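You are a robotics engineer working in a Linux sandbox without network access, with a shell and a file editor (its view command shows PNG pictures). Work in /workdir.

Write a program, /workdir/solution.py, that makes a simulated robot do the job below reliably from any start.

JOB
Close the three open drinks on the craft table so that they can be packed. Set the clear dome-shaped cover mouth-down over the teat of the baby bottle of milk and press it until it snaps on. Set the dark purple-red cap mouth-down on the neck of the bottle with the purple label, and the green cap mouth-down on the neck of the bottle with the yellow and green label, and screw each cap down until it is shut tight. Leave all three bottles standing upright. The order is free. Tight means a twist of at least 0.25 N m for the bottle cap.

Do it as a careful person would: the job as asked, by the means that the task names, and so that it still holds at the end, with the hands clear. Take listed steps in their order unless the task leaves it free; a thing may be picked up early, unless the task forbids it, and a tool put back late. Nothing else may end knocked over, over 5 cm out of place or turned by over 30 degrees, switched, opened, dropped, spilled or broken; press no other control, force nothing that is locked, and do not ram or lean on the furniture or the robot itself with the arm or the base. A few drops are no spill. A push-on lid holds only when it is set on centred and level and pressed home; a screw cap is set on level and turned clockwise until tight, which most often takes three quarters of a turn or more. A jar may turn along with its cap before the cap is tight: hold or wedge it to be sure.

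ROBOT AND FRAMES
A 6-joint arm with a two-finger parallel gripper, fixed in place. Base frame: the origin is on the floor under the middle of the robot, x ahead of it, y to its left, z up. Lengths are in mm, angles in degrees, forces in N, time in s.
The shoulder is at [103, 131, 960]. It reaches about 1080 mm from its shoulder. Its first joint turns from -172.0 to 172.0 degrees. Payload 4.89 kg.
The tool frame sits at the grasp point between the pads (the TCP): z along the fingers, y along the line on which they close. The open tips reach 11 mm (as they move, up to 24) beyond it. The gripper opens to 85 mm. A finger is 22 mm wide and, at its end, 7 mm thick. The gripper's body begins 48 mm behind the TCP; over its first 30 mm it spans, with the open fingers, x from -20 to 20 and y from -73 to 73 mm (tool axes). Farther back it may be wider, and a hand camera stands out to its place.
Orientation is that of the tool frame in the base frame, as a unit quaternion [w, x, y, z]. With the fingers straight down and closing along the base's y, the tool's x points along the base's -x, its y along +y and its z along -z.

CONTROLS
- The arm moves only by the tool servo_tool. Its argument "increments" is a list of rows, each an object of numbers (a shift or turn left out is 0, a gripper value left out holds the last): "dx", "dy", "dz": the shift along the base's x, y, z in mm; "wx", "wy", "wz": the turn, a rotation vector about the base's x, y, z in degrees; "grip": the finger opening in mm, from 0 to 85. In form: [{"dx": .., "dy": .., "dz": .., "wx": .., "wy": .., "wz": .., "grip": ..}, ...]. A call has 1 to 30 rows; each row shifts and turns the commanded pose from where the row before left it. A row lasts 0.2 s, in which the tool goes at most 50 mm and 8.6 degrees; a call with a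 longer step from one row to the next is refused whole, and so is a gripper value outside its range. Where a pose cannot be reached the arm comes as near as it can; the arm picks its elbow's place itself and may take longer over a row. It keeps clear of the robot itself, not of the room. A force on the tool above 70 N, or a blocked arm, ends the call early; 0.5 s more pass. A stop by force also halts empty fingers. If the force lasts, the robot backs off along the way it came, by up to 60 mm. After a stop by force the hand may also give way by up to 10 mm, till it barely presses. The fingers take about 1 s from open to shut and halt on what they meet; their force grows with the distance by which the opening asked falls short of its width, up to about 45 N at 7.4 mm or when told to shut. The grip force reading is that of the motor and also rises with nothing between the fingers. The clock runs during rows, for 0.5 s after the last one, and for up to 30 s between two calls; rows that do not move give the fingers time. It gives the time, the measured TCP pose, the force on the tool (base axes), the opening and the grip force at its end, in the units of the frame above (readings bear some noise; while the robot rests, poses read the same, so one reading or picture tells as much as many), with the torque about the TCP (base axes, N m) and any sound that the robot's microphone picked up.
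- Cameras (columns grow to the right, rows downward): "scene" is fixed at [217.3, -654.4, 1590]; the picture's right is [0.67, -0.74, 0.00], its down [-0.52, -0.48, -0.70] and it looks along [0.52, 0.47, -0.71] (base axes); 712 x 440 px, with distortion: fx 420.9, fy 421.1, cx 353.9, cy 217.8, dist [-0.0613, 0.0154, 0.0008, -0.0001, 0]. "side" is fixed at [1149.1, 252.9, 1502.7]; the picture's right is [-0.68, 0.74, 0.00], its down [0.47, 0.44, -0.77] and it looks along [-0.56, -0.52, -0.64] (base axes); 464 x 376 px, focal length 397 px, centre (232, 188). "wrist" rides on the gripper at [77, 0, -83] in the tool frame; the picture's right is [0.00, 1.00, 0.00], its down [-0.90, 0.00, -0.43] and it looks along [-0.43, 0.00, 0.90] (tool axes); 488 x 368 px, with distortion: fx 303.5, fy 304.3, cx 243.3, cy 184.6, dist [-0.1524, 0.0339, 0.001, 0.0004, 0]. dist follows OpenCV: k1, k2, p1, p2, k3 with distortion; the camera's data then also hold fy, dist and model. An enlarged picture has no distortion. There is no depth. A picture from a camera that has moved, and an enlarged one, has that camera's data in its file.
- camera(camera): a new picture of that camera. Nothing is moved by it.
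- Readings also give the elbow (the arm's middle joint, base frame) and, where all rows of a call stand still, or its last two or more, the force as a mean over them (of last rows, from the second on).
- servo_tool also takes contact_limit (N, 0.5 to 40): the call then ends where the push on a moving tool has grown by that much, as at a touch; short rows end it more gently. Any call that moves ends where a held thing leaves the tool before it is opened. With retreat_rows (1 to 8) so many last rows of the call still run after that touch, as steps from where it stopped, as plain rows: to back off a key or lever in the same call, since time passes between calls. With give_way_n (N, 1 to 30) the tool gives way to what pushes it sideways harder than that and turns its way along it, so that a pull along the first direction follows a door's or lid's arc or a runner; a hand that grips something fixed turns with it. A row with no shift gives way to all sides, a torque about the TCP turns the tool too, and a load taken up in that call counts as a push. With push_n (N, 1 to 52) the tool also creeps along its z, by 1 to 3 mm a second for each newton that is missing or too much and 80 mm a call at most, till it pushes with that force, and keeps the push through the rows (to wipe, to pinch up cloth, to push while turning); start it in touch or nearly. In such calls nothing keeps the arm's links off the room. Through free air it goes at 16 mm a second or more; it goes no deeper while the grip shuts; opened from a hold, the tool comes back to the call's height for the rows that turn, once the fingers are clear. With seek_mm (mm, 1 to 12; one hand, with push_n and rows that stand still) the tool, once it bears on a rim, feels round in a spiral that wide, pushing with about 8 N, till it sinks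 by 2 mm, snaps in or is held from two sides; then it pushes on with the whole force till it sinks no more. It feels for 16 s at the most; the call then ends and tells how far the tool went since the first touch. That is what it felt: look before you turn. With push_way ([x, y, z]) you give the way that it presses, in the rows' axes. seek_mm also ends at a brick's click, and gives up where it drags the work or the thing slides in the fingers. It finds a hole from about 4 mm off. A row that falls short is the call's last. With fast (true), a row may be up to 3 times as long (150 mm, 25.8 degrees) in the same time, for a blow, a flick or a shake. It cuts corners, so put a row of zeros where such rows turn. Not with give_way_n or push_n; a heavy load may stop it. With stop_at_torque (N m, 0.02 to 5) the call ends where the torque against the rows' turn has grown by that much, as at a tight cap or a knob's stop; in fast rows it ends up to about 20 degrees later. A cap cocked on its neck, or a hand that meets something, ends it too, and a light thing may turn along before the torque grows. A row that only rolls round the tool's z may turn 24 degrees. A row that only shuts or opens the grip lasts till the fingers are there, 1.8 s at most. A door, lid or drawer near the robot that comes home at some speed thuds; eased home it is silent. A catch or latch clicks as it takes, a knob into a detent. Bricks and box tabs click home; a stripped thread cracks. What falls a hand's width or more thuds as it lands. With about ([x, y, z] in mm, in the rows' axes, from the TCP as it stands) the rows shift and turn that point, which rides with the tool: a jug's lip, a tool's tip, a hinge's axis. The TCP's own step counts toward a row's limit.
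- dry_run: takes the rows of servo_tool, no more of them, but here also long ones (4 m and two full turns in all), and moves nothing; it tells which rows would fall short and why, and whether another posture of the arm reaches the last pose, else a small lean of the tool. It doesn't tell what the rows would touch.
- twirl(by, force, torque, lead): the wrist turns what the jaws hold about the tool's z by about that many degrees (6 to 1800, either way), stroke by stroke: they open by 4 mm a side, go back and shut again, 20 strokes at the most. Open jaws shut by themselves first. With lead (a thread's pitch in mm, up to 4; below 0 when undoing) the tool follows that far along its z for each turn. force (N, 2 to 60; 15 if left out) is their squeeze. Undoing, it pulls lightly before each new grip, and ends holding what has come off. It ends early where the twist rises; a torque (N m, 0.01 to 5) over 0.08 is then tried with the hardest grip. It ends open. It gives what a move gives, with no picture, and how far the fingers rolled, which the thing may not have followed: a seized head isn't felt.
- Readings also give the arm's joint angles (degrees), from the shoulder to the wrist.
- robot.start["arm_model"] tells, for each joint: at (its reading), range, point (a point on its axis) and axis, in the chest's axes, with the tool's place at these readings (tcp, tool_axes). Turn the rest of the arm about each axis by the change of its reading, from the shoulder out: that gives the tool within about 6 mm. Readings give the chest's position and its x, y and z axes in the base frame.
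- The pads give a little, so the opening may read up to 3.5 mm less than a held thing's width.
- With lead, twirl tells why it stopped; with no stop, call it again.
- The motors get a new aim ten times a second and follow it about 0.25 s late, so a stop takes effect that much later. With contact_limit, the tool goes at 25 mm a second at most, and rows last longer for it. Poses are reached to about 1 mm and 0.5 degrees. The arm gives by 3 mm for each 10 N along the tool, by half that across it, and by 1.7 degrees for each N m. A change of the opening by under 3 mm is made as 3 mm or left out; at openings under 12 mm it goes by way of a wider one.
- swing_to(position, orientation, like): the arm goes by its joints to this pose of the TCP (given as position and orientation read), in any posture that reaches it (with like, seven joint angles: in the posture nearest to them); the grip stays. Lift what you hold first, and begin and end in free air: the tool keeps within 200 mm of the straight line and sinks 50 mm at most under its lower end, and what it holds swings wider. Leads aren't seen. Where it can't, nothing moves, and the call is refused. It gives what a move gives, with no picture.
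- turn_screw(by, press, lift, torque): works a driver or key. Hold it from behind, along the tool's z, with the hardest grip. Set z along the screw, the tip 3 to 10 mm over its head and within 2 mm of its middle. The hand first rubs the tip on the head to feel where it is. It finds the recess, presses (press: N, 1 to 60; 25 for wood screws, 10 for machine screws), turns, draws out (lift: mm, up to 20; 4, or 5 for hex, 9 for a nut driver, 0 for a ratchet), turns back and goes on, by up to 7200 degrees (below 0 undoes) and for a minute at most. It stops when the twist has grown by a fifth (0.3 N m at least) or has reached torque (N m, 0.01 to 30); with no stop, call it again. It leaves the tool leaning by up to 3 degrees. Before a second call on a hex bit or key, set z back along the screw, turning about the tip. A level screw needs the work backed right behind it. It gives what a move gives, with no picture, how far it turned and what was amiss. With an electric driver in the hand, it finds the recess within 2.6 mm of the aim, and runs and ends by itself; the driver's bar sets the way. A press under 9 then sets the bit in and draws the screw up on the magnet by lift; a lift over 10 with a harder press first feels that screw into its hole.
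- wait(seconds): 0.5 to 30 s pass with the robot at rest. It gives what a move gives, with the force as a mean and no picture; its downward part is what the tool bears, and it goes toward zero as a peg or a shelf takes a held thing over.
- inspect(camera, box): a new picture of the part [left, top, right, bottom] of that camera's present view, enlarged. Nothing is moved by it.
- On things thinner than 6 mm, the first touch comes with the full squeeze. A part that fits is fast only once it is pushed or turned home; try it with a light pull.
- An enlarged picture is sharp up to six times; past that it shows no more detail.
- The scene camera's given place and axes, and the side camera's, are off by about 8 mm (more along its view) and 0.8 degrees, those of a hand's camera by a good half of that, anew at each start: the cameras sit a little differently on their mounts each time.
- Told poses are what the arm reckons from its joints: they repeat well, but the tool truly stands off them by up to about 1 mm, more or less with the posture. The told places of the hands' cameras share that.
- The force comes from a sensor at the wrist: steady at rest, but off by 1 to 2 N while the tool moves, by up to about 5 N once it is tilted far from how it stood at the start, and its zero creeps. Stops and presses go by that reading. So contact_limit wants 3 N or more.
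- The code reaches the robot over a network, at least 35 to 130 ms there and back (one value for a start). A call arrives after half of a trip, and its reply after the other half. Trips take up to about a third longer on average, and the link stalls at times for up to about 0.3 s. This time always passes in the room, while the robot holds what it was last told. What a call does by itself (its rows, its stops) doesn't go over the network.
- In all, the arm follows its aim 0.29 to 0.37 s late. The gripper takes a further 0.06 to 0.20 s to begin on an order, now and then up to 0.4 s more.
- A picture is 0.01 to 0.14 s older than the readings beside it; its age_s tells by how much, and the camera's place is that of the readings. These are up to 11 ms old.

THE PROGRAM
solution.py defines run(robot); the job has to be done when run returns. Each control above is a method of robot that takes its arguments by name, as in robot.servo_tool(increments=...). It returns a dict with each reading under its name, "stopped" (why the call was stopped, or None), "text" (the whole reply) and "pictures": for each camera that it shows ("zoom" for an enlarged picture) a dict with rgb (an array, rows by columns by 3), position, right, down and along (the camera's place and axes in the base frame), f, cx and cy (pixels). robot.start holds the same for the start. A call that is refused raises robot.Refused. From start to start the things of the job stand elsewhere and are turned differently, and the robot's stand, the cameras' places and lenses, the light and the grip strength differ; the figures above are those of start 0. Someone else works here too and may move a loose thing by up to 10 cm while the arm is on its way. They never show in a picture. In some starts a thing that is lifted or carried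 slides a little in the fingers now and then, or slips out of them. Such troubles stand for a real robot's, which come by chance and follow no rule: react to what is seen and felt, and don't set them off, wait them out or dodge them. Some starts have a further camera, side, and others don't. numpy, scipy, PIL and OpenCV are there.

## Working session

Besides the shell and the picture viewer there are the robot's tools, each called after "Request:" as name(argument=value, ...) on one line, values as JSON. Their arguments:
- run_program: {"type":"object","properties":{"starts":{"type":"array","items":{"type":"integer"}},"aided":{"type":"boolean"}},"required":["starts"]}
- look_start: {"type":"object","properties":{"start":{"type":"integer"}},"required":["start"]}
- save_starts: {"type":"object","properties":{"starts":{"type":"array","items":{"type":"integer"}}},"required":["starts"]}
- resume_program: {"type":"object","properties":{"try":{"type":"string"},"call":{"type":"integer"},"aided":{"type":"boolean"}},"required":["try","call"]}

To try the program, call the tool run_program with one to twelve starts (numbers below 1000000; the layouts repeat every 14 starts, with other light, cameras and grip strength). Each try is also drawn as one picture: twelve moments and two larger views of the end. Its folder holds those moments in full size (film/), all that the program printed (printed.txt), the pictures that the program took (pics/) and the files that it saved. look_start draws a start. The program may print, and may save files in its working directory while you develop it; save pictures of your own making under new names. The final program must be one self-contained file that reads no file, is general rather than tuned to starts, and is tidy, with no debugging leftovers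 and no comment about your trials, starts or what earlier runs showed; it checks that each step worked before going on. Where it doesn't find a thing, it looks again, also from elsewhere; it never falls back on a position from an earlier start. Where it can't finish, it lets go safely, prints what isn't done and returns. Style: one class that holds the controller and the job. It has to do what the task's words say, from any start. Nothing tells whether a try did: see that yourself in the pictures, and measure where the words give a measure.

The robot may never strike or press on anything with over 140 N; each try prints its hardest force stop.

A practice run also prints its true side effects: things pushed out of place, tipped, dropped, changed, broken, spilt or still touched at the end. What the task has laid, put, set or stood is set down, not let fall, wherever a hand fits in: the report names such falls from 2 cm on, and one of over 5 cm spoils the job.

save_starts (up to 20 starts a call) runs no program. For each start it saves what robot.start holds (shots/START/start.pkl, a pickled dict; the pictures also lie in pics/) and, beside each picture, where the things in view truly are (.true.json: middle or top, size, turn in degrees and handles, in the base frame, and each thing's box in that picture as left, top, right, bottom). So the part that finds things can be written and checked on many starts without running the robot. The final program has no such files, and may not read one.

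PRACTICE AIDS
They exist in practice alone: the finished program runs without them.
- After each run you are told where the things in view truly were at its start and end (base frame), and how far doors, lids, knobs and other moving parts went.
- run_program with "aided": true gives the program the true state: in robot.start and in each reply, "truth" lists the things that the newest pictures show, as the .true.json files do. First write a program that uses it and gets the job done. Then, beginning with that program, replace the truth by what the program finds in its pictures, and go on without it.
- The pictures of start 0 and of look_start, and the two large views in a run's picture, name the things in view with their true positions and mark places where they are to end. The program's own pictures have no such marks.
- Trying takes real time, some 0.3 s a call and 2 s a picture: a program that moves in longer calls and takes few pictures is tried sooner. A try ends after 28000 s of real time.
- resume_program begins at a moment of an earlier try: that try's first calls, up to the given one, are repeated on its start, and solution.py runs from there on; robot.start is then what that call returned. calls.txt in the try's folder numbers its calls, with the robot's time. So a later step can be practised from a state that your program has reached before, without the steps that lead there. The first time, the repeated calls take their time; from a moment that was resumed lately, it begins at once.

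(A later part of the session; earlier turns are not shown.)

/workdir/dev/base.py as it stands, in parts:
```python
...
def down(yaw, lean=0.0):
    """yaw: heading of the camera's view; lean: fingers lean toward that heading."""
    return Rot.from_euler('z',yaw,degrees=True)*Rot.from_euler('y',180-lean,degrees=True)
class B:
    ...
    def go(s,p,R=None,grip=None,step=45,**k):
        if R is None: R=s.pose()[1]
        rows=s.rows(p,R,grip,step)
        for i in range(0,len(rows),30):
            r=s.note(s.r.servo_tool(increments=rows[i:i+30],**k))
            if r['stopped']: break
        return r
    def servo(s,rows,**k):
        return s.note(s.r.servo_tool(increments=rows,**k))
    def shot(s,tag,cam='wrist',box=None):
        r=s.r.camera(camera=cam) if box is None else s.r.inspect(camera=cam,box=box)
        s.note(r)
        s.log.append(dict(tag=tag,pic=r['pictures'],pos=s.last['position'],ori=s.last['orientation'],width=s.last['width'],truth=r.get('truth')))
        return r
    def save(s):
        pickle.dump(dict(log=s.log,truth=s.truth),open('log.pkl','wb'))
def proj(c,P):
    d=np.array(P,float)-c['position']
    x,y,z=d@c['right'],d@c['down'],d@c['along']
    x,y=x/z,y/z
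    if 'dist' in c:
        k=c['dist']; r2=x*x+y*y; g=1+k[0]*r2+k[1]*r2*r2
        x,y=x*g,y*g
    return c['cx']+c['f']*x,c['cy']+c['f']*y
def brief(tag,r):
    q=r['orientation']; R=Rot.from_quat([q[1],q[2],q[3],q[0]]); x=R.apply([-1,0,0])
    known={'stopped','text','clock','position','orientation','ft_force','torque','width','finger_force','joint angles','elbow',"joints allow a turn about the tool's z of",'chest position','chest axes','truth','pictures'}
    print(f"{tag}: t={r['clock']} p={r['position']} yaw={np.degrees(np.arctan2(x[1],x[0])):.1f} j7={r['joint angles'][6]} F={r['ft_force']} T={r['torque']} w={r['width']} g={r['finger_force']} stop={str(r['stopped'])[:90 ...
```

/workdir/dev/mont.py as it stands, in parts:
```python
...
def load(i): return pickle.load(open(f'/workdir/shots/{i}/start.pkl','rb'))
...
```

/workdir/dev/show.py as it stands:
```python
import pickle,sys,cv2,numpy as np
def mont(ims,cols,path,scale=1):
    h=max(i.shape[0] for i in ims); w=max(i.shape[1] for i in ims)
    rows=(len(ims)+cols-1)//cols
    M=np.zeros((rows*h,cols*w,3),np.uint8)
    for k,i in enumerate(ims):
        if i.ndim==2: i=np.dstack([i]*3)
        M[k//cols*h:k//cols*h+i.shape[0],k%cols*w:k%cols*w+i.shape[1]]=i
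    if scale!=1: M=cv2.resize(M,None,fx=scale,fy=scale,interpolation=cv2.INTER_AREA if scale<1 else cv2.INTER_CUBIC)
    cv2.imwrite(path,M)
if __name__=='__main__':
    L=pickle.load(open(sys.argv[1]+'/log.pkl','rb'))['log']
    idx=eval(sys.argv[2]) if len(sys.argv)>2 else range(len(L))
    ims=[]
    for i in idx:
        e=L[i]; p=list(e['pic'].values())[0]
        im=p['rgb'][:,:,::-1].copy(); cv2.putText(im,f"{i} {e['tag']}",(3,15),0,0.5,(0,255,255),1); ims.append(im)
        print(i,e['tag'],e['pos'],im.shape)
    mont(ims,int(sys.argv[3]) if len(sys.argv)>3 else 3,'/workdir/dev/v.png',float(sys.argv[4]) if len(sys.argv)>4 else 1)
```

Request:
resume_program(try="runs/003_start4", call=41, aided=true)

```text
start 4: the program ran to its end; ended at 101 s after 38 calls; force stops 0; side effects: none; picture: runs/005_start4/film.png
truly, at the start (base frame, mm): teat ring middle [812.0, -8.0, 898.0], turned 161.0 degrees; cherry soda bottle middle [658.0, -278.0, 856.0], turned 10.0 degrees; cola bottle middle [636.0, -494.0, 856.0], turned -96.0 degrees; bottle cap middle [552.0, -268.0, 758.0], turned -45.0 degrees
truly, at the end (base frame, mm): teat ring middle [812.0, -8.0, 898.0], turned 161.0 degrees; cherry soda bottle middle [658.0, -278.0, 856.0], turned 10.0 degrees; cola bottle middle [637.0, -496.0, 856.0], turned -167.0 degrees; bottle cap middle [637.0, -496.0, 956.0], turned -38.0 degrees; bottle cap middle [552.0, -268.0, 758.0], turned -45.0 degrees; frosted water bottle middle [793.0, -804.0, 861.0], turned -23.0 degrees; yarn bundle middle [723.0, -839.0, 766.0], turned -65.0 degrees; speckled pencil box lid middle [651.0, -864.0, 773.0], turned to -0.0 degrees (shut 0.0, open 115.0); teat cover middle [693.0, -127.0, 769.0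], turned -45.0 degrees; speckled pencil box middle [652.0, -864.0, 761.0], turned -83.0 degrees
truly, parts that move: speckled pencil box lid turns from 0 (shut) to 115 (open) degrees: -0 at the start, -0 to -0 on the way, -0 at the end
1.2 g=33.8 stop=None {'mean force': [3.03, 0.59, 40.26]}
     [('cola b', [640.0, -497.0, 856.0], -131.0, 0), ('bottle', [640.0, -497.0, 956.0], 2.0, 0)]
turn: t=84.8 p=[638.2, -496.6, 973.0] yaw=-61.6 j7=10.9 F=[1.9, -1.3, 40.5] T=[0.02, -0.03, 0.22] w=31.2 g=33.7 stop=None {'mean force': [2.52, -1.68, 39.97]}
     [('cola b', [640.0, -498.0, 856.0], -134.0, 0), ('bottle', [639.0, -498.0, 956.0], -4.0, 0)]
turn: t=86.6 p=[637.9, -497.1, 972.9] yaw=-67.6 j7=16.8 F=[-0.1, -1.7, 39.9] T=[-0.16, -0.05, 0.32] w=31.2 g=34.1 stop=None {'mean force': [0.3, -1.38, 39.79]}
     [('cola b', [639.0, -499.0, 856.0], -137.0, 0), ('bottle', [639.0, -499.0, 956.0], -10.0, 0)]
turn: t=88.4 p=[637.9, -497.1, 972.7] yaw=-73.3 j7=22.5 F=[0.0, -1.1, 39.5] T=[-0.15, -0.07, 0.35] w=31.2 g=33.9 stop=None {'mean force': [0.2, -1.07, 39.78]}
     [('cola b', [638.0, -498.0, 856.0], -143.0, 0), ('bottle', [638.0, -499.0, 956.0], -15.0, 0)]
turn: t=90.2 p=[637.7, -497.4, 972.5] yaw=-79.5 j7=28.7 F=[0.1, -0.9, 39.8] T=[-0.19, -0.04, 0.3] w=31.2 g=34.2 stop=None {'mean force': [-0.03, -1.0, 39.72]}
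     [('cola b', [638.0, -499.0, 856.0], -148.0, 0), ('bottle', [638.0, -499.0, 956.0], -21.0, 0)]
turn: t=92.0 p=[637.9, -496.9, 972.4] yaw=-85.6 j7=34.8 F=[0.5, -0.6, 39.9] T=[-0.14, 0.06, 0.34] w=31.2 g=33.6 stop=None {'mean force': [-0.14, -0.34, 39.99]}
     [('cola b', [638.0, -498.0, 856.0], -154.0, 0), ('bottle', [638.0, -498.0, 956.0], -26.0, 0)]
turn: t=93.8 p=[637.7, -497.2, 972.2] yaw=-91.1 j7=40.4 F=[0.1, -1.0, 39.3] T=[-0.19, -0.02, 0.32] w=31.7 g=33.7 stop=None {'mean force': [0.36, -1.21, 39.58]}
     [('cola b', [638.0, -498.0, 856.0], -159.0, 0), ('bottle', [638.0, -498.0, 956.0], -32.0, 0)]
turn: t=95.8 p=[637.2, -496.7, 972.0] yaw=-97.6 j7=46.9 F=[0.1, -0.7, 39.9] T=[-0.23, 0.07, 0.28] w=31.7 g=33.5 stop=None {'mean force': [-1.39, -1.7, 40.16]}
     [('cola b', [637.0, -498.0, 856.0], -166.0, 0), ('bottle', [637.0, -498.0, 956.0], -38.0, 0)]
ease: t=98.2 p=[637.1, -494.7, 972.2] yaw=-98.0 j7=47.4 F=[0.4, -2.2, 3.3] T=[-0.23, -0.19, -0.02] w=31.7 g=34.1 stop=None {'mean force': [0.2, -2.04, 9.04]}
open: t=99.5 p=[637.0, -494.9, 971.2] yaw=-98.0 j7=47.3 F=[-0.2, -0.5, -0.1] T=[0.06, -0.02, 0.02] w=50.4 g=0.1 stop=None {'mean force': [-0.04, -0.71, 0.68]}
up: t=100.7 p=[636.9, -494.8, 1010.7] yaw=-98.0 j7=47.3 F=[0.1, -0.4, -0.3] T=[0.06, 0.03, 0.0] w=50.4 g=0.1 stop=None {}
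     [('cola b', [637.0, -496.0, 856.0], -167.0, 0), ('bottle', [637.0, -496.0, 956.0], -38.0, 0)]
```

```bash
cd /workdir; cat runs/005_start4/printed.txt | cut -c1-230 | head -32
```

```text
open: t=57.8 p=[635.5, -494.2, 975.5] yaw=164.7 j7=144.6 F=[0.1, -0.6, 0.2] T=[0.07, 0.03, -0.02] w=46.0 g=0.0 stop=None {'mean force': [0.08, -0.48, 0.7]}
up: t=58.8 p=[635.5, -494.2, 975.6] yaw=164.7 j7=144.5 F=[-0.1, -0.4, 0.3] T=[0.05, 0.0, 0.0] w=46.3 g=0.1 stop=None {}
back: t=62.6 p=[635.5, -493.7, 975.5] yaw=105.0 j7=-155.8 F=[-0.2, -0.9, -0.2] T=[0.12, -0.02, 0.0] w=46.3 g=0.1 stop=None {}
shut: t=63.9 p=[635.3, -493.8, 975.7] yaw=105.0 j7=-155.7 F=[-0.9, -0.6, -0.1] T=[0.05, 0.0, -0.01] w=31.2 g=34.2 stop=None {'mean force': [-0.55, -0.72, 0.07]}
     [('cola b', [635.0, -493.0, 856.0], -99.0, 0), ('bottle', [635.0, -493.0, 958.0], 163.0, 0)]
run: t=68.4 p=[636.2, -494.3, 974.7] yaw=-26.4 j7=-24.4 F=[0.1, 0.4, 1.3] T=[0.07, 0.06, -0.03] w=31.2 g=33.5 stop=stopped in row 14: the torque grew by the amount asked; the commanded pose is now the meas {}
     [('cola b', [637.0, -495.0, 856.0], -118.0, 0), ('bottle', [637.0, -495.0, 957.0], 32.0, 0)]
clock: 68.4
position: [636.2, -494.3, 974.7]
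orientation: [0.004, 0.228, 0.974, 0.0]
ft_force: [0.1, 0.4, 1.3]
torque: [0.07, 0.06, -0.03]
width: 31.2
finger_force: 33.5
joint angles: [-50.9, 38.1, 0.0, 63.5, 101.9, 89.7, -24.4]
elbow: [230.9, -199.1, 1295.2]
joints allow a turn about the tool's z of: [200.0, -150.0]
chest position: [0.1, -0.2, 960.0]
chest axes: [[1.0, 0.0, 0.0], [0.0, 1.0, 0.0],
press: t=70.4 p=[636.0, -494.5, 974.7] yaw=-26.1 j7=-24.8 F=[-1.4, 1.3, 24.1] T=[0.17, 0.14, 0.12] w=31.2 g=33.7 stop=None {'mean force': [-0.9, 1.6, 20.01]}
press: t=72.3 p=[636.2, -494.6, 974.5] yaw=-26.2 j7=-24.7 F=[-2.7, 2.8, 31.7] T=[0.23, 0.05, 0.04] w=31.2 g=33.4 stop=None {'mean force': [-2.61, 2.46, 30.56]}
press: t=74.2 p=[636.5, -495.2, 974.2] yaw=-26.1 j7=-24.8 F=[-2.9, 3.9, 40.6] T=[0.16, 0.11, 0.09] w=31.2 g=33.2 stop=None {'mean force': [-2.79, 3.37, 38.7]}
turn: t=75.9 p=[636.8, -494.8, 974.2] yaw=-31.7 j7=-19.1 F=[-2.6, 3.2, 41.0] T=[0.15, 0.1, 0.17] w=31.2 g=33.7 stop=None {'mean force': [-2.55, 3.47, 40.57]}
     [('cola b', [638.0, -495.0, 856.0], -119.0, 0), ('bottle', [638.0, -495.0, 957.0], 25.0, 0)]
turn: t=77.7 p=[638.2, -494.5, 973.9] yaw=-37.4 j7=-13.2 F=[0.0, 3.3, 38.6] T=[0.13, -0.03, 0.18] w=31.2 g=34.0 stop=None {'mean force': [-0.17, 3.7, 39.77]}
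     [('cola b', [640.0, -495.0, 856.0], -123.0, 0), ('bottle', [640.0, -495.0, 957.0], 19.0, 0)]
turn: t=79.5 p=[638.8, -495.3, 973.1] yaw=-43.6 j7=-7.2 F=[2.8, 1.7, 38.9] T=[0.07, -0.12, 0.21] w=31.2 g=33.9 stop=None {'mean force': [2.76, 2.28, 38.98]}
     [('cola b', [640.0, -496.0, 856.0], -127.0, 0), ('bottle', [640.0, -496.0, 956.0], 13.0, 0)]
turn: t=81.3 p=[638.9, -495.2, 973.1] yaw=-49.4 j7=-1.3 F=[2.3, 1.6, 40.1] T=[0.0, -0.12, 0.16] w=31.2 g=33.9 stop=None {'mean force': [2.17, 1.43, 40.11]}
     [('cola b', [640.0, -496.0, 856.0], -127.0, 0), ('bottle', [640.0, -496.0, 956.0], 8.0, 0)]
turn: t=83.1 p=[638.8, -496.2, 973.1] yaw=-55.5 j7=4.8 F=[3.3, 0.7, 40.7] T=[-0.02, -0.01, 0.19] w=31.2 g=33.8 stop=None {'mean force': [3.03, 0.59, 40.26]}
     [('cola b', [640.0, -497.0, 856.0], -131.0, 0), ('bottle', [640.0, -497.0, 956.0], 2.0, 0)]
```

```bash
cd /workdir; cat dev/base.py > solution.py; cat >> solution.py <<'E'
def run(robot):
    b=B(robot)
    def zoom(tag,P,h=40,cam='scene'):
        u,v=proj(robot.start['pictures'][cam],P)
        b.shot(tag,cam,[max(0,int(u-h*1.6)),max(0,int(v-h)),int(u+h*1.6),int(v+h)])
    def wz(tag,P,h=60):
        c=b.shot(tag)['pictures']['wrist']; u,v=proj(c,P)
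        b.shot(tag+'z','wrist',[max(0,int(u-h*1.33)),max(0,int(v-h)),min(488,int(u+h*1.33)),min(368,int(v+h))])
    def tr():
        print('    ',[(t['name'][:6],t['centre'],t.get('yaw'),t.get('tilt'),t.get('foot_top_z')) for t in b.shot('x')['truth'] if t['name'] in('teat cover','teat ring')])
    d=[693,-127]; c=[812,-8]
    b.go([560,-60,1050],down(0,20))
    brief('side',b.go([680,-8,920],down(0,55))); wz('baby',[*c,890],90)
    brief('side',b.go([620,-127,1000],down(0,40)))
    brief('side',b.go([615,-127,850],down(0,40))); wz('dome',[*d,770],50)
    b.go([560,-127,1030],down(0,40))
    brief('side',b.go([530,-278,990],down(0,50))); wz('neck',[658,-278,940],60)
    brief('side',b.go([450,-278,960],down(0,45))); b.shot('bottle')
    b.go([450,-278,1050],down(0,0))
    b.go([*d,1030],down(-45),grip=70)
    b.go([*d,830]); b.shot('over')
    b.go([*d,778],step=15)
    brief('grip',b.servo([{'grip':0}])); b.shot('held'); zoom('held',[*d,790],25,'side'); tr()
    brief('up',b.go([*d,1000])); tr()
    brief('over',b.go([*c,1000]))
    brief('near',b.go([*c,960])); b.shot('near'); zoom('near',[*c,925],30); tr()
    r=b.go([*c,900],step=2,contact_limit=4); brief('touch',r); zoom('set',[*c,925],30); tr()
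    for f in (5,10,15,20,25,30,35):
        r=b.servo([{}]*5,push_n=f); brief(f'press{f}',r); tr()
    zoom('pressed',[*c,925],30)
    brief('ease',b.servo([{}]*8,push_n=2))
    for i in range(4):
        brief('pull',b.servo([{'dz':0.5},{},{}])); tr()
    brief('open',b.servo([{'grip':70}]))
    b.go([*c,1000]); tr(); zoom('end',[*c,915],30)
    b.save()
E
```

```text
(no output)
```

Request:
run_program(starts=[4], aided=true)

```text
start 4: the program ran to its end; ended at 55 s after 61 calls; force stops 0; side effects: none; picture: runs/006_start4/film.png
truly, at the start (base frame, mm): teat ring middle [812.0, -8.0, 898.0], turned 161.0 degrees; cherry soda bottle middle [658.0, -278.0, 856.0], turned 10.0 degrees; cola bottle middle [636.0, -494.0, 856.0], turned -96.0 degrees; bottle cap middle [552.0, -268.0, 758.0], turned -45.0 degrees
truly, at the end (base frame, mm): teat ring middle [811.0, -8.0, 898.0], turned 161.0 degrees; cherry soda bottle middle [658.0, -278.0, 856.0], turned 10.0 degrees; cola bottle middle [636.0, -494.0, 856.0], turned -96.0 degrees; teat cover middle [811.0, -8.0, 916.0], turned -45.0 degrees; baby bottle middle [811.0, -8.0, 817.0], turned 161.0 degrees; craft leaflet middle [1046.0, -197.0, 756.0], its own corners [[958.0, -103.0, 756.0], [928.0, -249.0, 757.0], [1134.0, -290.0, 756.0], [1164.0, -145.0, 756.0]], 100% lying open; instruction sheet middle [1042.0, -204.0, 757.0], its own corners [[960.0, -106.0, 757.0], [922.0, -248.0, 757.0], [1125.0, -303.0, 756.0], [1163.0, -160.0, 757.0]], 100% lying open; flat gingham sweet bag middle [1032.0, -214.0, 753.0]; backing paper middle [1130.0, -50.0, 751.0], its own corners [[1037.0, -109.0, 750.0], [1137.0, -160.0, 750.0], [1223.0, 9.0, 751.0], [1124.0, 60.0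, 751.0]], 100% lying open; sunglasses middle [1156.0, 97.0, 775.0], turned -121.0 degrees; sunglasses right arm middle [1167.0, 13.0, 756.0], turned to -0.0 degrees (shut 0.0, open 76.0); bottle cap middle [552.0, -268.0, 758.0], turned -45.0 degrees; craft leaflet middle [1173.0, -27.0, 750.0], its own corners [[1270.0, 57.0, 750.0], [1127.0, 93.0, 750.0], [1076.0, -111.0, 750.0], [1220.0, -147.0, 750.0]], 100% lying open
truly, parts that move: sunglasses right arm turns from 0 (shut) to 76 (open) degrees: -0 at the start, -0 to -0 on the way, -0 at the end
0, 0, [870.0, 926.0]), ('teat c', [813.0, -9.0, 916.0], -45.0, 0, [896.0, 935.0])]
press25: t=40.4 p=[812.3, -8.7, 924.5] yaw=-44.9 j7=33.9 F=[-2.3, 0.3, 24.6] T=[0.07, 0.02, 0.01] w=44.5 g=33.8 stop=None {'mean force': [-2.74, -0.12, 23.94]}
     [('teat r', [813.0, -9.0, 898.0], 161.0, 0, [870.0, 926.0]), ('teat c', [813.0, -9.0, 916.0], -45.0, 0, [896.0, 935.0])]
press30: t=42.2 p=[812.5, -8.5, 924.5] yaw=-44.9 j7=34.0 F=[-3.5, -0.9, 29.9] T=[0.04, -0.02, 0.01] w=44.5 g=33.5 stop=None {'mean force': [-3.43, -0.96, 28.98]}
     [('teat r', [813.0, -9.0, 898.0], 161.0, 0, [870.0, 926.0]), ('teat c', [813.0, -9.0, 916.0], -45.0, 0, [896.0, 935.0])]
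press35: t=44.0 p=[812.6, -8.5, 924.4] yaw=-44.9 j7=34.0 F=[-3.5, -1.2, 33.6] T=[0.04, 0.02, 0.02] w=44.5 g=33.8 stop=None {'mean force': [-3.55, -1.15, 33.39]}
     [('teat r', [813.0, -9.0, 898.0], 161.0, 0, [870.0, 926.0]), ('teat c', [813.0, -9.0, 916.0], -45.0, 0, [896.0, 935.0])]
ease: t=46.4 p=[812.5, -8.0, 924.6] yaw=-44.9 j7=34.0 F=[0.6, 0.2, 2.5] T=[0.08, -0.07, 0.01] w=44.5 g=33.5 stop=None {'mean force': [0.07, -0.09, 7.46]}
pull: t=48.7 p=[811.6, -7.2, 924.7] yaw=-44.9 j7=34.1 F=[0.6, -0.8, 2.8] T=[-0.02, 0.02, -0.01] w=44.5 g=33.7 stop=None {'mean force': [0.57, -0.24, 0.59]}
     [('teat r', [812.0, -7.0, 898.0], 161.0, 1, [870.0, 927.0]), ('teat c', [812.0, -7.0, 916.0], -45.0, 1, [897.0, 936.0])]
pull: t=50.0 p=[811.6, -7.2, 924.7] yaw=-44.9 j7=34.1 F=[0.3, -0.2, 0.0] T=[-0.02, -0.02, 0.0] w=44.5 g=33.8 stop=None {'mean force': [0.71, -0.56, 0.76]}
     [('teat r', [812.0, -7.0, 898.0], 161.0, 1, [870.0, 927.0]), ('teat c', [812.0, -7.0, 916.0], -45.0, 1, [897.0, 936.0])]
pull: t=51.4 p=[811.6, -7.2, 924.7] yaw=-44.9 j7=34.1 F=[0.5, -0.1, 0.2] T=[-0.03, 0.06, 0.0] w=44.5 g=33.8 stop=None {'mean force': [0.54, -0.42, 0.35]}
     [('teat r', [812.0, -7.0, 898.0], 161.0, 1, [870.0, 927.0]), ('teat c', [812.0, -7.0, 916.0], -45.0, 1, [897.0, 936.0])]
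pull: t=52.8 p=[811.6, -7.2, 925.2] yaw=-44.9 j7=34.1 F=[0.3, -0.1, -1.3] T=[0.02, 0.07, 0.0] w=44.5 g=33.4 stop=None {'mean force': [0.45, -0.25, -1.1]}
     [('teat r', [812.0, -7.0, 899.0], 161.0, 1, [870.0, 927.0]), ('teat c', [812.0, -7.0, 917.0], -45.0, 1, [897.0, 936.0])]
open: t=54.2 p=[811.7, -7.0, 925.4] yaw=-44.9 j7=34.1 F=[0.5, -0.1, 0.2] T=[0.02, 0.08, 0.0] w=69.9 g=0.1 stop=None {'mean force': [0.42, -0.22, -0.06]}
     [('teat r', [811.0, -8.0, 898.0], 161.0, 0, [870.0, 926.0]), ('teat c', [811.0, -8.0, 916.0], -45.0, 0, [897.0, 935.0])]
```

```bash
cd /workdir; cat runs/006_start4/printed.txt | cut -c1-230 | head -22; python3 -c "
import pickle
L=pickle.load(open('runs/006_start4/log.pkl','rb'))['log']
print([(i,e['tag']) for i,e in enumerate(L) if e['tag']!='x'])"
```

```text
side: t=3.5 p=[679.6, -7.3, 920.1] yaw=-0.1 j7=-11.5 F=[-1.1, -0.5, -2.7] T=[0.02, -0.4, 0.08] w=85.3 g=0.0 stop=None {}
side: t=5.1 p=[620.4, -127.4, 999.5] yaw=0.6 j7=-29.4 F=[-0.6, -0.3, -2.3] T=[0.02, -0.23, 0.02] w=85.3 g=0.0 stop=None {}
side: t=6.6 p=[615.5, -127.0, 850.5] yaw=-0.0 j7=-29.1 F=[-0.7, -0.6, -1.8] T=[0.04, -0.19, 0.07] w=85.3 g=0.1 stop=None {}
side: t=10.0 p=[530.6, -278.6, 990.1] yaw=0.2 j7=-53.1 F=[-1.1, -0.1, -2.9] T=[-0.02, -0.4, 0.02] w=85.3 g=0.1 stop=None {}
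side: t=11.2 p=[450.1, -277.4, 960.2] yaw=-0.3 j7=-67.4 F=[-0.4, -0.3, -1.9] T=[0.03, -0.2, 0.04] w=85.3 g=0.2 stop=None {}
grip: t=21.0 p=[692.7, -126.7, 778.2] yaw=-44.9 j7=21.6 F=[-0.2, -0.5, 1.0] T=[0.06, -0.05, 0.01] w=38.5 g=31.3 stop=None {'mean force': [-0.35, -0.42, 0.77]}
     [('teat r', [812.0, -8.0, 898.0], 161.0, 0, [870.0, 926.0]), ('teat c', [693.0, -127.0, 769.0], -45.0, 1, [750.0, 789.0])]
up: t=22.9 p=[693.3, -126.9, 1000.2] yaw=-44.9 j7=21.6 F=[0.3, -0.1, 0.5] T=[0.0, 0.06, -0.02] w=38.5 g=31.3 stop=None {}
     [('teat r', [812.0, -8.0, 898.0], 161.0, 0, [870.0, 926.0]), ('teat c', [694.0, -127.0, 991.0], -45.0, 1, [972.0, 1011.0])]
over: t=25.4 p=[812.4, -9.4, 999.4] yaw=-44.9 j7=33.9 F=[-0.1, -0.5, 0.5] T=[0.06, -0.02, 0.01] w=38.5 g=30.9 stop=None {}
near: t=26.5 p=[811.7, -7.5, 960.3] yaw=-44.9 j7=34.1 F=[0.4, -0.3, 0.0] T=[0.03, 0.07, 0.0] w=38.5 g=30.9 stop=None {}
     [('teat r', [812.0, -8.0, 898.0], 161.0, 0, [870.0, 926.0]), ('teat c', [812.0, -8.0, 951.0], -45.0, 1, [932.0, 971.0])]
touch: t=31.4 p=[811.9, -7.6, 925.9] yaw=-44.9 j7=34.1 F=[-0.6, -0.1, 1.2] T=[0.0, -0.06, 0.0] w=44.5 g=34.0 stop=stopped in row 21: the force on the tool changed by as much as was asked; the commanded po {}
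     [('teat r', [812.0, -8.0, 898.0], 161.0, 0, [870.0, 926.0]), ('teat c', [812.0, -8.0, 917.0], -45.0, 1, [898.0, 937.0])]
press5: t=33.3 p=[812.1, -7.7, 925.8] yaw=-44.9 j7=34.0 F=[-1.2, 0.0, 4.5] T=[0.0, -0.09, 0.0] w=44.5 g=34.4 stop=None {'mean force': [-0.92, -0.26, 3.94]}
     [('teat r', [812.0, -8.0, 898.0], 161.0, 0, [870.0, 926.0]), ('teat c', [813.0, -8.0, 917.0], -45.0, 1, [898.0, 937.0])]
press10: t=35.1 p=[812.4, -7.8, 925.6] yaw=-44.9 j7=34.0 F=[-1.7, -0.3, 10.1] T=[0.04, -0.01, 0.0] w=44.5 g=33.3 stop=None {'mean force': [-1.7, -0.18, 8.86]}
     [('teat r', [812.0, -8.0, 898.0], 161.0, 0, [870.0, 926.0]), ('teat c', [813.0, -8.0, 917.0], -45.0, 1, [897.0, 936.0])]
press15: t=36.9 p=[812.4, -8.3, 924.6] yaw=-44.9 j7=34.0 F=[-2.8, 0.3, 16.0] T=[0.05, 0.01, 0.01] w=44.5 g=34.0 stop=None {'mean force': [-1.96, 0.07, 13.55], 'heard': 'snap'}
     [('teat r', [813.0, -8.0, 898.0], 161.0, 0, [870.0, 926.0]), ('teat c', [813.0, -8.0, 916.0], -45.0, 0, [896.0, 935.0])]
press20: t=38.6 p=[812.0, -8.6, 924.6] yaw=-44.9 j7=33.9 F=[-2.0, 0.4, 19.2] T=[0.06, 0.02, 0.01] w=44.5 g=33.8 stop=None {'mean force': [-2.2, 0.26, 18.66]}
     [('teat r', [812.0, -9.0, 898.0], 161.0, 0, [870.0, 926.0]), ('teat c', [813.0, -9.0, 916.0], -45.0, 0, [896.0, 935.0])]
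[(0, 'baby'), (1, 'babyz'), (2, 'dome'), (3, 'domez'), (4, 'neck'), (5, 'neckz'), (6, 'bottle'), (7, 'over'), (8, 'held'), (9, 'held'), (12, 'near'), (13, 'near'), (15, 'set'), (24, 'pressed'), (30, 'end')]
```

```bash
cd /workdir; python3 dev/show.py runs/006_start4 "[1,3,5,6,8,9,12,13,30]" 3 0.9
```

```text
1 babyz [679.6, -7.3, 920.1] (372, 488, 3)
3 domez [615.5, -127.0, 850.5] (372, 488, 3)
5 neckz [530.6, -278.6, 990.1] (372, 488, 3)
6 bottle [450.1, -277.4, 960.2] (368, 488, 3)
8 held [692.7, -126.7, 778.2] (368, 488, 3)
9 held [692.7, -126.7, 778.2] (376, 464, 3)
12 near [811.7, -7.5, 960.3] (368, 488, 3)
13 near [811.7, -7.5, 960.3] (443, 712, 3)
30 end [811.8, -8.1, 999.8] (443, 712, 3)
```

View /workdir/dev/v.png

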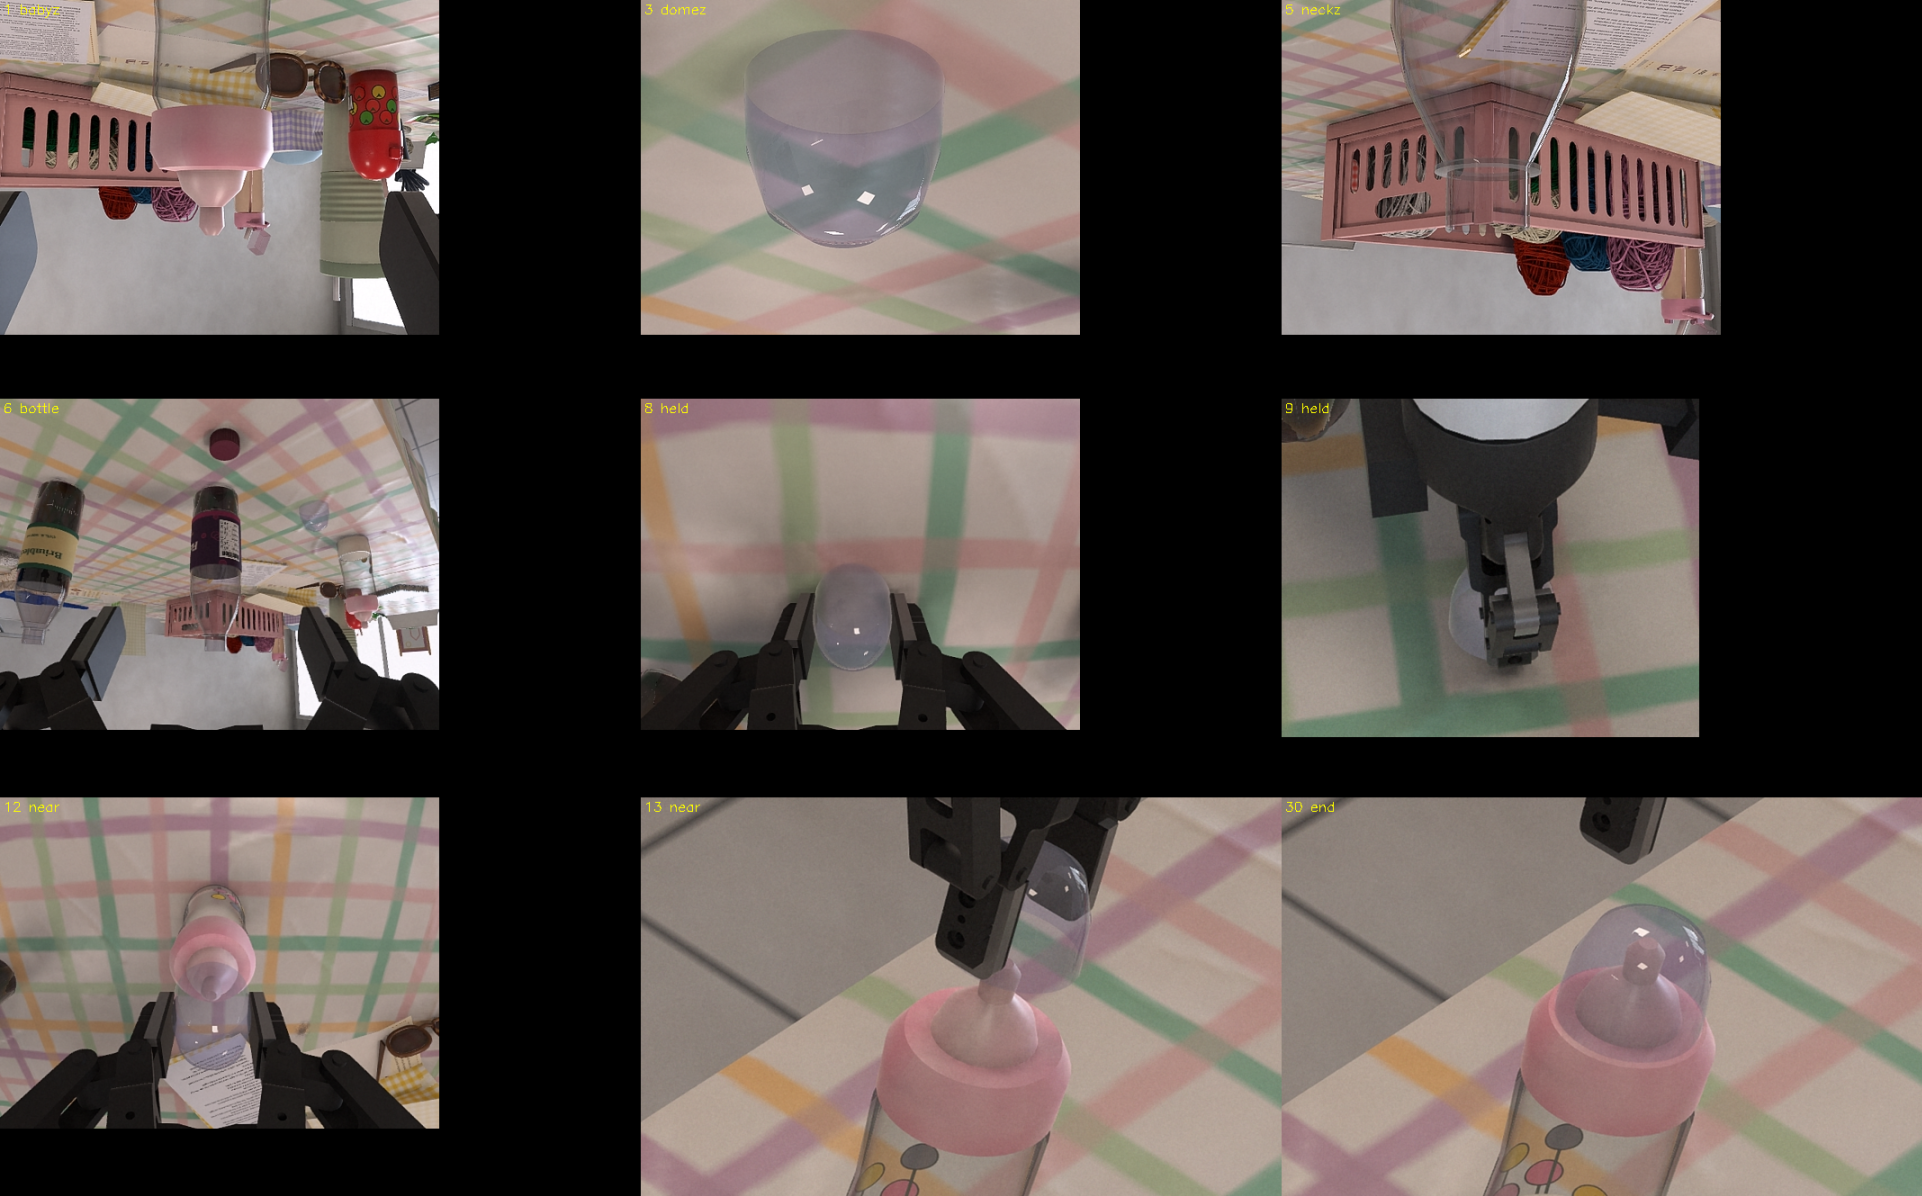

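```bash
cd /workdir; cat dev/base.py > solution.py; cat >> solution.py <<'E'
def run(robot):
    b=B(robot)
    def tr():
        print('    ',[(t['name'][:6],t['centre'],t.get('tilt')) for t in b.shot('x')['truth'] if t['name'] in('cola bottle','bottle cap') and t['centre'][2]>800])
    c=np.array([636,-494.])
    for off in ([5,0],[0,4],[-3,0],[0,-2.2],[1.5,0]):
        b.go([*(c+off),995]); 
        r=b.go([*(c+off),970],step=2,contact_limit=3); brief(f'touch{off}',r); tr()
        if r['position'][2]>981:
            r=b.servo([{}]*6,push_n=5); brief('  push',r); tr()
        b.servo([{'dz':10},{'dz':10}]); print(b.last['text'][-200:] if b.last['stopped'] else ''); tr()
E
```

```text
(no output)
```

Request:
resume_program(try="runs/003_start4", call=27, aided=true)

```text
start 4: the program ran to its end; ended at 68 s after 35 calls; force stops 0; side effects: cola/cap is still touched; picture: runs/007_start4/film.png
truly, at the start (base frame, mm): teat ring middle [812.0, -8.0, 898.0], turned 161.0 degrees; cherry soda bottle middle [658.0, -278.0, 856.0], turned 10.0 degrees; cola bottle middle [636.0, -494.0, 856.0], turned -96.0 degrees; bottle cap middle [552.0, -268.0, 758.0], turned -45.0 degrees
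truly, at the end (base frame, mm): teat ring middle [812.0, -8.0, 898.0], turned 161.0 degrees; cherry soda bottle middle [658.0, -278.0, 856.0], turned 10.0 degrees; cola bottle middle [636.0, -494.0, 856.0], turned -96.0 degrees; bottle cap middle [638.0, -493.0, 988.0], turned 104.0 degrees; bottle cap middle [552.0, -268.0, 758.0], turned -45.0 degrees; frosted water bottle middle [793.0, -804.0, 861.0], turned -23.0 degrees; yarn bundle middle [723.0, -839.0, 766.0], turned -65.0 degrees; speckled pencil box lid middle [651.0, -864.0, 773.0], turned to -0.0 degrees (shut 0.0, open 115.0); teat cover middle [693.0, -127.0, 769.0], turned -45.0 degrees; speckled pencil box middle [652.0, -864.0, 761.0], turned -83.0 degrees
truly, parts that move: speckled pencil box lid turns from 0 (shut) to 115 (open) degrees: -0 at the start, -0 to -0 on the way, -0 at the end
.0, 988.4] yaw=104.5 j7=-155.2 F=[0.2, -0.1, 1.6] T=[0.01, 0.01, -0.01] w=31.2 g=33.5 stop=stopped in row 6: the force on the tool changed by as much as was asked; the commanded pos {}
     [('cola b', [636.0, -494.0, 856.0], 0), ('bottle', [636.0, -489.0, 971.0], 1)]
  push: t=49.2 p=[636.1, -490.0, 988.2] yaw=104.6 j7=-155.2 F=[0.1, -0.2, 4.7] T=[0.02, 0.03, -0.01] w=31.2 g=33.9 stop=None {'mean force': [0.1, -0.08, 4.01]}
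     [('cola b', [636.0, -494.0, 856.0], 0), ('bottle', [636.0, -490.0, 970.0], 1)]

     [('cola b', [636.0, -494.0, 856.0], 0), ('bottle', [636.0, -490.0, 988.0], 1)]
touch[-3, 0]: t=53.2 p=[632.9, -494.1, 988.4] yaw=104.5 j7=-155.6 F=[0.1, -0.2, 1.1] T=[0.01, 0.01, 0.0] w=31.2 g=33.9 stop=stopped in row 6: the force on the tool changed by as much as was asked; the commanded pos {}
     [('cola b', [636.0, -494.0, 856.0], 0), ('bottle', [633.0, -494.0, 971.0], 1)]
  push: t=55.1 p=[633.0, -494.2, 988.3] yaw=104.6 j7=-155.6 F=[-0.7, -0.2, 6.0] T=[0.1, -0.06, 0.01] w=31.2 g=33.9 stop=None {'mean force': [-0.47, -0.19, 4.41]}
     [('cola b', [636.0, -494.0, 856.0], 0), ('bottle', [633.0, -494.0, 970.0], 0)]

     [('cola b', [636.0, -494.0, 856.0], 0), ('bottle', [633.0, -494.0, 988.0], 0)]
touch[0, -2.2]: t=59.1 p=[635.8, -495.8, 988.4] yaw=104.6 j7=-155.5 F=[-0.5, -0.4, 1.0] T=[0.05, -0.07, 0.0] w=31.2 g=33.8 stop=stopped in row 6: the force on the tool changed by as much as was asked; the commanded pos {}
     [('cola b', [636.0, -494.0, 856.0], 0), ('bottle', [636.0, -495.0, 971.0], 0)]
  push: t=61.1 p=[635.9, -495.8, 988.3] yaw=104.6 j7=-155.5 F=[-0.5, -0.3, 4.5] T=[0.1, -0.06, 0.01] w=31.2 g=33.8 stop=None {'mean force': [-0.45, -0.33, 3.98]}
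     [('cola b', [636.0, -494.0, 856.0], 0), ('bottle', [636.0, -495.0, 970.0], 0)]

     [('cola b', [636.0, -494.0, 856.0], 0), ('bottle', [636.0, -495.0, 988.0], 0)]
touch[1.5, 0]: t=65.2 p=[637.8, -493.9, 988.3] yaw=104.6 j7=-155.3 F=[-0.1, -0.8, 1.1] T=[0.1, -0.03, 0.0] w=31.2 g=33.7 stop=stopped in row 7: the force on the tool changed by as much as was asked; the commanded pos {}
     [('cola b', [636.0, -494.0, 856.0], 0), ('bottle', [638.0, -493.0, 970.0], 0)]
  push: t=67.1 p=[637.7, -494.0, 988.2] yaw=104.6 j7=-155.3 F=[0.0, -0.2, 4.3] T=[0.06, 0.06, 0.0] w=31.2 g=34.0 stop=None {'mean force': [-0.2, -0.43, 4.04]}
     [('cola b', [636.0, -494.0, 856.0], 0), ('bottle', [638.0, -494.0, 970.0], 0)]

     [('cola b', [636.0, -494.0, 856.0], 0), ('bottle', [638.0, -493.0, 988.0], 0)]
```

```bash
cd /workdir; cat dev/base.py > solution.py; cat >> solution.py <<'E'
def run(robot):
    b=B(robot)
    def tr():
        print('    ',[(t['name'][:6],t['centre'],t.get('tilt')) for t in b.shot('x')['truth'] if t['name'] in('cola bottle','bottle cap') and t['centre'][2]>800])
    c=np.array([636,-494.])
    for off in ([3,0],[-2,2.5],[0,-2]):
        b.go([*(c+off),995]); 
        r=b.go([*(c+off),970],step=2,contact_limit=3); brief(f'touch{off}',r)
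        r=b.servo([{}]*5,push_n=8,seek_mm=5); brief('  seek',r); print('   ',r['stopped']); tr()
        r=b.servo([{'dz':3}]*8); print(r['stopped'], r['position']); tr()
    for off in ([0,0],[0.8,0],[-0.8,0],[0,0.8],[0,-0.8],[1.3,0],[-1.3,0],[0,1.3],[0,-1.3],[-1.8,0],[0,1.8]):
        b.go([*(c+off),993]); 
        r=b.go([*(c+off),984],step=2,contact_limit=3); print(off,r['position'],r['ft_force'],bool(r['stopped']))
        r=b.servo([{'dz':3}]*3)
    tr()
E
```

```text
(no output)
```

Request:
resume_program(try="runs/003_start4", call=27, aided=true)

```text
start 4: the program ran to its end; ended at 149 s after 52 calls; force stops 0; side effects: cola/cap is still touched; picture: runs/008_start4/film.png
truly, at the start (base frame, mm): teat ring middle [812.0, -8.0, 898.0], turned 161.0 degrees; cherry soda bottle middle [658.0, -278.0, 856.0], turned 10.0 degrees; cola bottle middle [636.0, -494.0, 856.0], turned -96.0 degrees; bottle cap middle [552.0, -268.0, 758.0], turned -45.0 degrees
truly, at the end (base frame, mm): teat ring middle [812.0, -8.0, 898.0], turned 161.0 degrees; cherry soda bottle middle [658.0, -278.0, 856.0], turned 10.0 degrees; cola bottle middle [636.0, -494.0, 856.0], turned -96.0 degrees; bottle cap middle [636.0, -492.0, 980.0], turned 104.0 degrees; bottle cap middle [552.0, -268.0, 758.0], turned -45.0 degrees; frosted water bottle middle [793.0, -804.0, 861.0], turned -23.0 degrees; yarn bundle middle [723.0, -839.0, 766.0], turned -65.0 degrees; teat cover middle [693.0, -127.0, 769.0], turned -45.0 degrees; speckled pencil box lid middle [651.0, -864.0, 773.0], turned to -0.0 degrees (shut 0.0, open 115.0); speckled pencil box middle [652.0, -864.0, 761.0], turned -83.0 degrees
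truly, parts that move: speckled pencil box lid turns from 0 (shut) to 115 (open) degrees: -0 at the start, -0 to -0 on the way, -0 at the end
stop=stopped in row 6: the force on the tool changed by as much as was asked; the commanded pos {}
  seek: t=58.8 p=[643.4, -491.6, 988.7] yaw=104.5 j7=-154.7 F=[-1.4, -0.8, 7.8] T=[-0.02, 0.14, 0.0] w=31.2 g=33.9 stop=None {'mean force': [-0.28, -0.39, 8.05], 'the tool went since the first touch': [4.5, 2.1, 0.5]}
    None
     [('cola b', [638.0, -493.0, 856.0], 1), ('bottle', [643.0, -491.0, 971.0], 1)]
None [643.7, -491.7, 1008.4]
     [('cola b', [636.0, -494.0, 856.0], 0), ('bottle', [643.0, -491.0, 990.0], 1)]
touch[-2, 2.5]: t=64.1 p=[634.1, -491.7, 988.4] yaw=104.5 j7=-155.4 F=[0.3, -0.6, 0.9] T=[0.09, 0.02, 0.01] w=31.2 g=34.0 stop=stopped in row 6: the force on the tool changed by as much as was asked; the commanded pos {}
  seek: t=81.4 p=[639.3, -490.1, 988.5] yaw=104.5 j7=-154.9 F=[-1.1, -1.3, 9.6] T=[-0.08, 0.03, -0.01] w=31.2 g=34.0 stop=None {'mean force': [0.02, -0.46, 8.02], 'the tool went since the first touch': [5.1, 1.8, 0.3]}
    None
     [('cola b', [639.0, -493.0, 857.0], 2), ('bottle', [639.0, -490.0, 971.0], 1)]
None [639.1, -489.4, 1007.8]
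     [('cola b', [636.0, -494.0, 856.0], 0), ('bottle', [639.0, -489.0, 990.0], 0)]
touch[0, -2]: t=86.5 p=[635.8, -496.1, 988.4] yaw=104.5 j7=-155.5 F=[-0.5, -0.2, 0.9] T=[0.02, -0.07, 0.01] w=31.2 g=34.1 stop=stopped in row 6: the force on the tool changed by as much as was asked; the commanded pos {}
  seek: t=103.9 p=[639.9, -494.2, 988.4] yaw=104.5 j7=-155.2 F=[-1.6, 0.2, 8.7] T=[0.07, 0.03, 0.0] w=31.2 g=34.1 stop=None {'mean force': [-0.15, 0.06, 7.98], 'the tool went since the first touch': [4.2, 1.8, 0.2]}
    None
     [('cola b', [638.0, -493.0, 856.0], 1), ('bottle', [640.0, -494.0, 971.0], 0)]
None [640.4, -493.9, 1007.6]
     [('cola b', [636.0, -494.0, 856.0], 0), ('bottle', [640.0, -493.0, 990.0], 0)]
[0, 0] [636.6, -493.7, 983.6] [-0.4, -0.4, 0.3] False
[0.8, 0] [636.4, -494.0, 988.0] [-0.5, -0.7, 0.6] True
[-0.8, 0] [635.4, -494.2, 984.1] [0.1, -0.2, -0.1] False
[0, 0.8] [636.2, -493.1, 988.3] [-0.3, -0.1, 1.2] True
[0, -0.8] [635.7, -494.8, 984.7] [0.0, -0.2, 0.4] False
[1.3, 0] [637.9, -493.9, 988.2] [0.3, 0.0, 0.7] True
[-1.3, 0] [634.8, -494.1, 988.4] [-0.2, -0.4, 1.0] True
[0, 1.3] [636.3, -492.9, 988.2] [0.0, -0.2, 1.0] True
[0, -1.3] [636.3, -495.0, 983.6] [0.4, -0.1, 0.8] False
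[-1.8, 0] [634.0, -494.4, 988.3] [0.0, 0.4, 0.9] True
[0, 1.8] [636.1, -492.2, 988.4] [-0.1, 0.0, 1.0] True
     [('cola b', [636.0, -494.0, 856.0], 0), ('bottle', [636.0, -492.0, 980.0], 0)]
```

```bash
cd /workdir; head -12 runs/008_start4/printed.txt | cut -c1-330
```

```text
touch[3, 0]: t=41.5 p=[638.8, -493.8, 988.1] yaw=104.5 j7=-155.2 F=[-0.3, -0.1, 1.5] T=[0.01, -0.05, 0.01] w=31.2 g=34.0 stop=stopped in row 6: the force on the tool changed by as much as was asked; the commanded pos {}
  seek: t=58.8 p=[643.4, -491.6, 988.7] yaw=104.5 j7=-154.7 F=[-1.4, -0.8, 7.8] T=[-0.02, 0.14, 0.0] w=31.2 g=33.9 stop=None {'mean force': [-0.28, -0.39, 8.05], 'the tool went since the first touch': [4.5, 2.1, 0.5]}
    None
     [('cola b', [638.0, -493.0, 856.0], 1), ('bottle', [643.0, -491.0, 971.0], 1)]
None [643.7, -491.7, 1008.4]
     [('cola b', [636.0, -494.0, 856.0], 0), ('bottle', [643.0, -491.0, 990.0], 1)]
touch[-2, 2.5]: t=64.1 p=[634.1, -491.7, 988.4] yaw=104.5 j7=-155.4 F=[0.3, -0.6, 0.9] T=[0.09, 0.02, 0.01] w=31.2 g=34.0 stop=stopped in row 6: the force on the tool changed by as much as was asked; the commanded pos {}
  seek: t=81.4 p=[639.3, -490.1, 988.5] yaw=104.5 j7=-154.9 F=[-1.1, -1.3, 9.6] T=[-0.08, 0.03, -0.01] w=31.2 g=34.0 stop=None {'mean force': [0.02, -0.46, 8.02], 'the tool went since the first touch': [5.1, 1.8, 0.3]}
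    None
     [('cola b', [639.0, -493.0, 857.0], 2), ('bottle', [639.0, -490.0, 971.0], 1)]
None [639.1, -489.4, 1007.8]
     [('cola b', [636.0, -494.0, 856.0], 0), ('bottle', [639.0, -489.0, 990.0], 0)]
```

```bash
cd /workdir; cat dev/base.py > solution.py; cat >> solution.py <<'E'
def run(robot):
    b=B(robot)
    sc=robot.start['pictures']['scene']
    P=np.array([620,-420,1180.])
    v=P[:2]-sc['position'][:2]; a=np.degrees(np.arctan2(v[1],v[0]))
    for yaw,g in ((a-90,50),(a-180,50),(a-180,66)):
        b.go(P,down(yaw),grip=g); b.servo([{}]*3)
        u,v=proj(sc,P+[0,0,120])
        b.shot('h','scene',[max(0,int(u-140)),max(0,int(v-130)),int(u+140),int(v+130)])
    b.save()
E
```

```text
(no output)
```

Request:
run_program(starts=[3])

```text
start 3: the program ran to its end; ended at 11 s after 9 calls; force stops 0; side effects: none; picture: runs/009_start3/film.png
truly, at the start (base frame, mm): teat ring middle [709.0, -232.0, 898.0], turned -161.0 degrees; cherry soda bottle middle [668.0, -150.0, 856.0], turned -48.0 degrees; cola bottle middle [719.0, -432.0, 856.0], turned -45.0 degrees; bottle cap middle [446.0, -375.0, 758.0], turned -45.0 degrees
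truly, at the end (base frame, mm): teat ring middle [709.0, -232.0, 898.0], turned -161.0 degrees; cherry soda bottle middle [668.0, -150.0, 856.0], turned -48.0 degrees; cola bottle middle [719.0, -432.0, 856.0], turned -45.0 degrees; baby bottle middle [709.0, -232.0, 817.0], turned -161.0 degrees
```

```bash
cd /workdir; cat > dev/hand.py <<'E'
import sys; sys.path.insert(0,'dev')
from base import *; from show import mont
L=pickle.load(open('runs/009_start3/log.pkl','rb'))['log']
ims=[]
for k,e in enumerate(L):
    c=e['pic']['zoom']; q=e['ori']; R=Rot.from_quat([q[1],q[2],q[3],q[0]]); p=np.array(e['pos'])
    a,z=np.meshgrid(np.arange(-130,130,.5),np.arange(-260,40,.5))
    T=np.stack([a,0*a,z] if k==0 else [0*a,a,z],-1)
    W=R.apply(T.reshape(-1,3))+p
    u,v=proj(c,W)
    im=cv2.remap(c['rgb'][:,:,::-1],u.reshape(a.shape).astype('f4'),v.reshape(a.shape).astype('f4'),1)
    im=(255*(im/255.)**0.6).astype('u1')
    for x in range(-120,130,20):
        cv2.line(im,((x+130)*2,0),((x+130)*2,600),(0,255,0) if x==0 else (200,200,0),1); cv2.putText(im,str(x),((x+130)*2-10,595),0,.35,(0,0,255))
    for zz in range(-240,40,40):
        cv2.line(im,(0,(zz+260)*2),(520,(zz+260)*2),(200,200,0),1); cv2.putText(im,str(zz),(0,(zz+260)*2-2),0,.35,(0,0,255))
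    ims.append(im)
mont(ims,3,'dev/v.png')
E
python3 dev/hand.py
```

```text
(no output)
```

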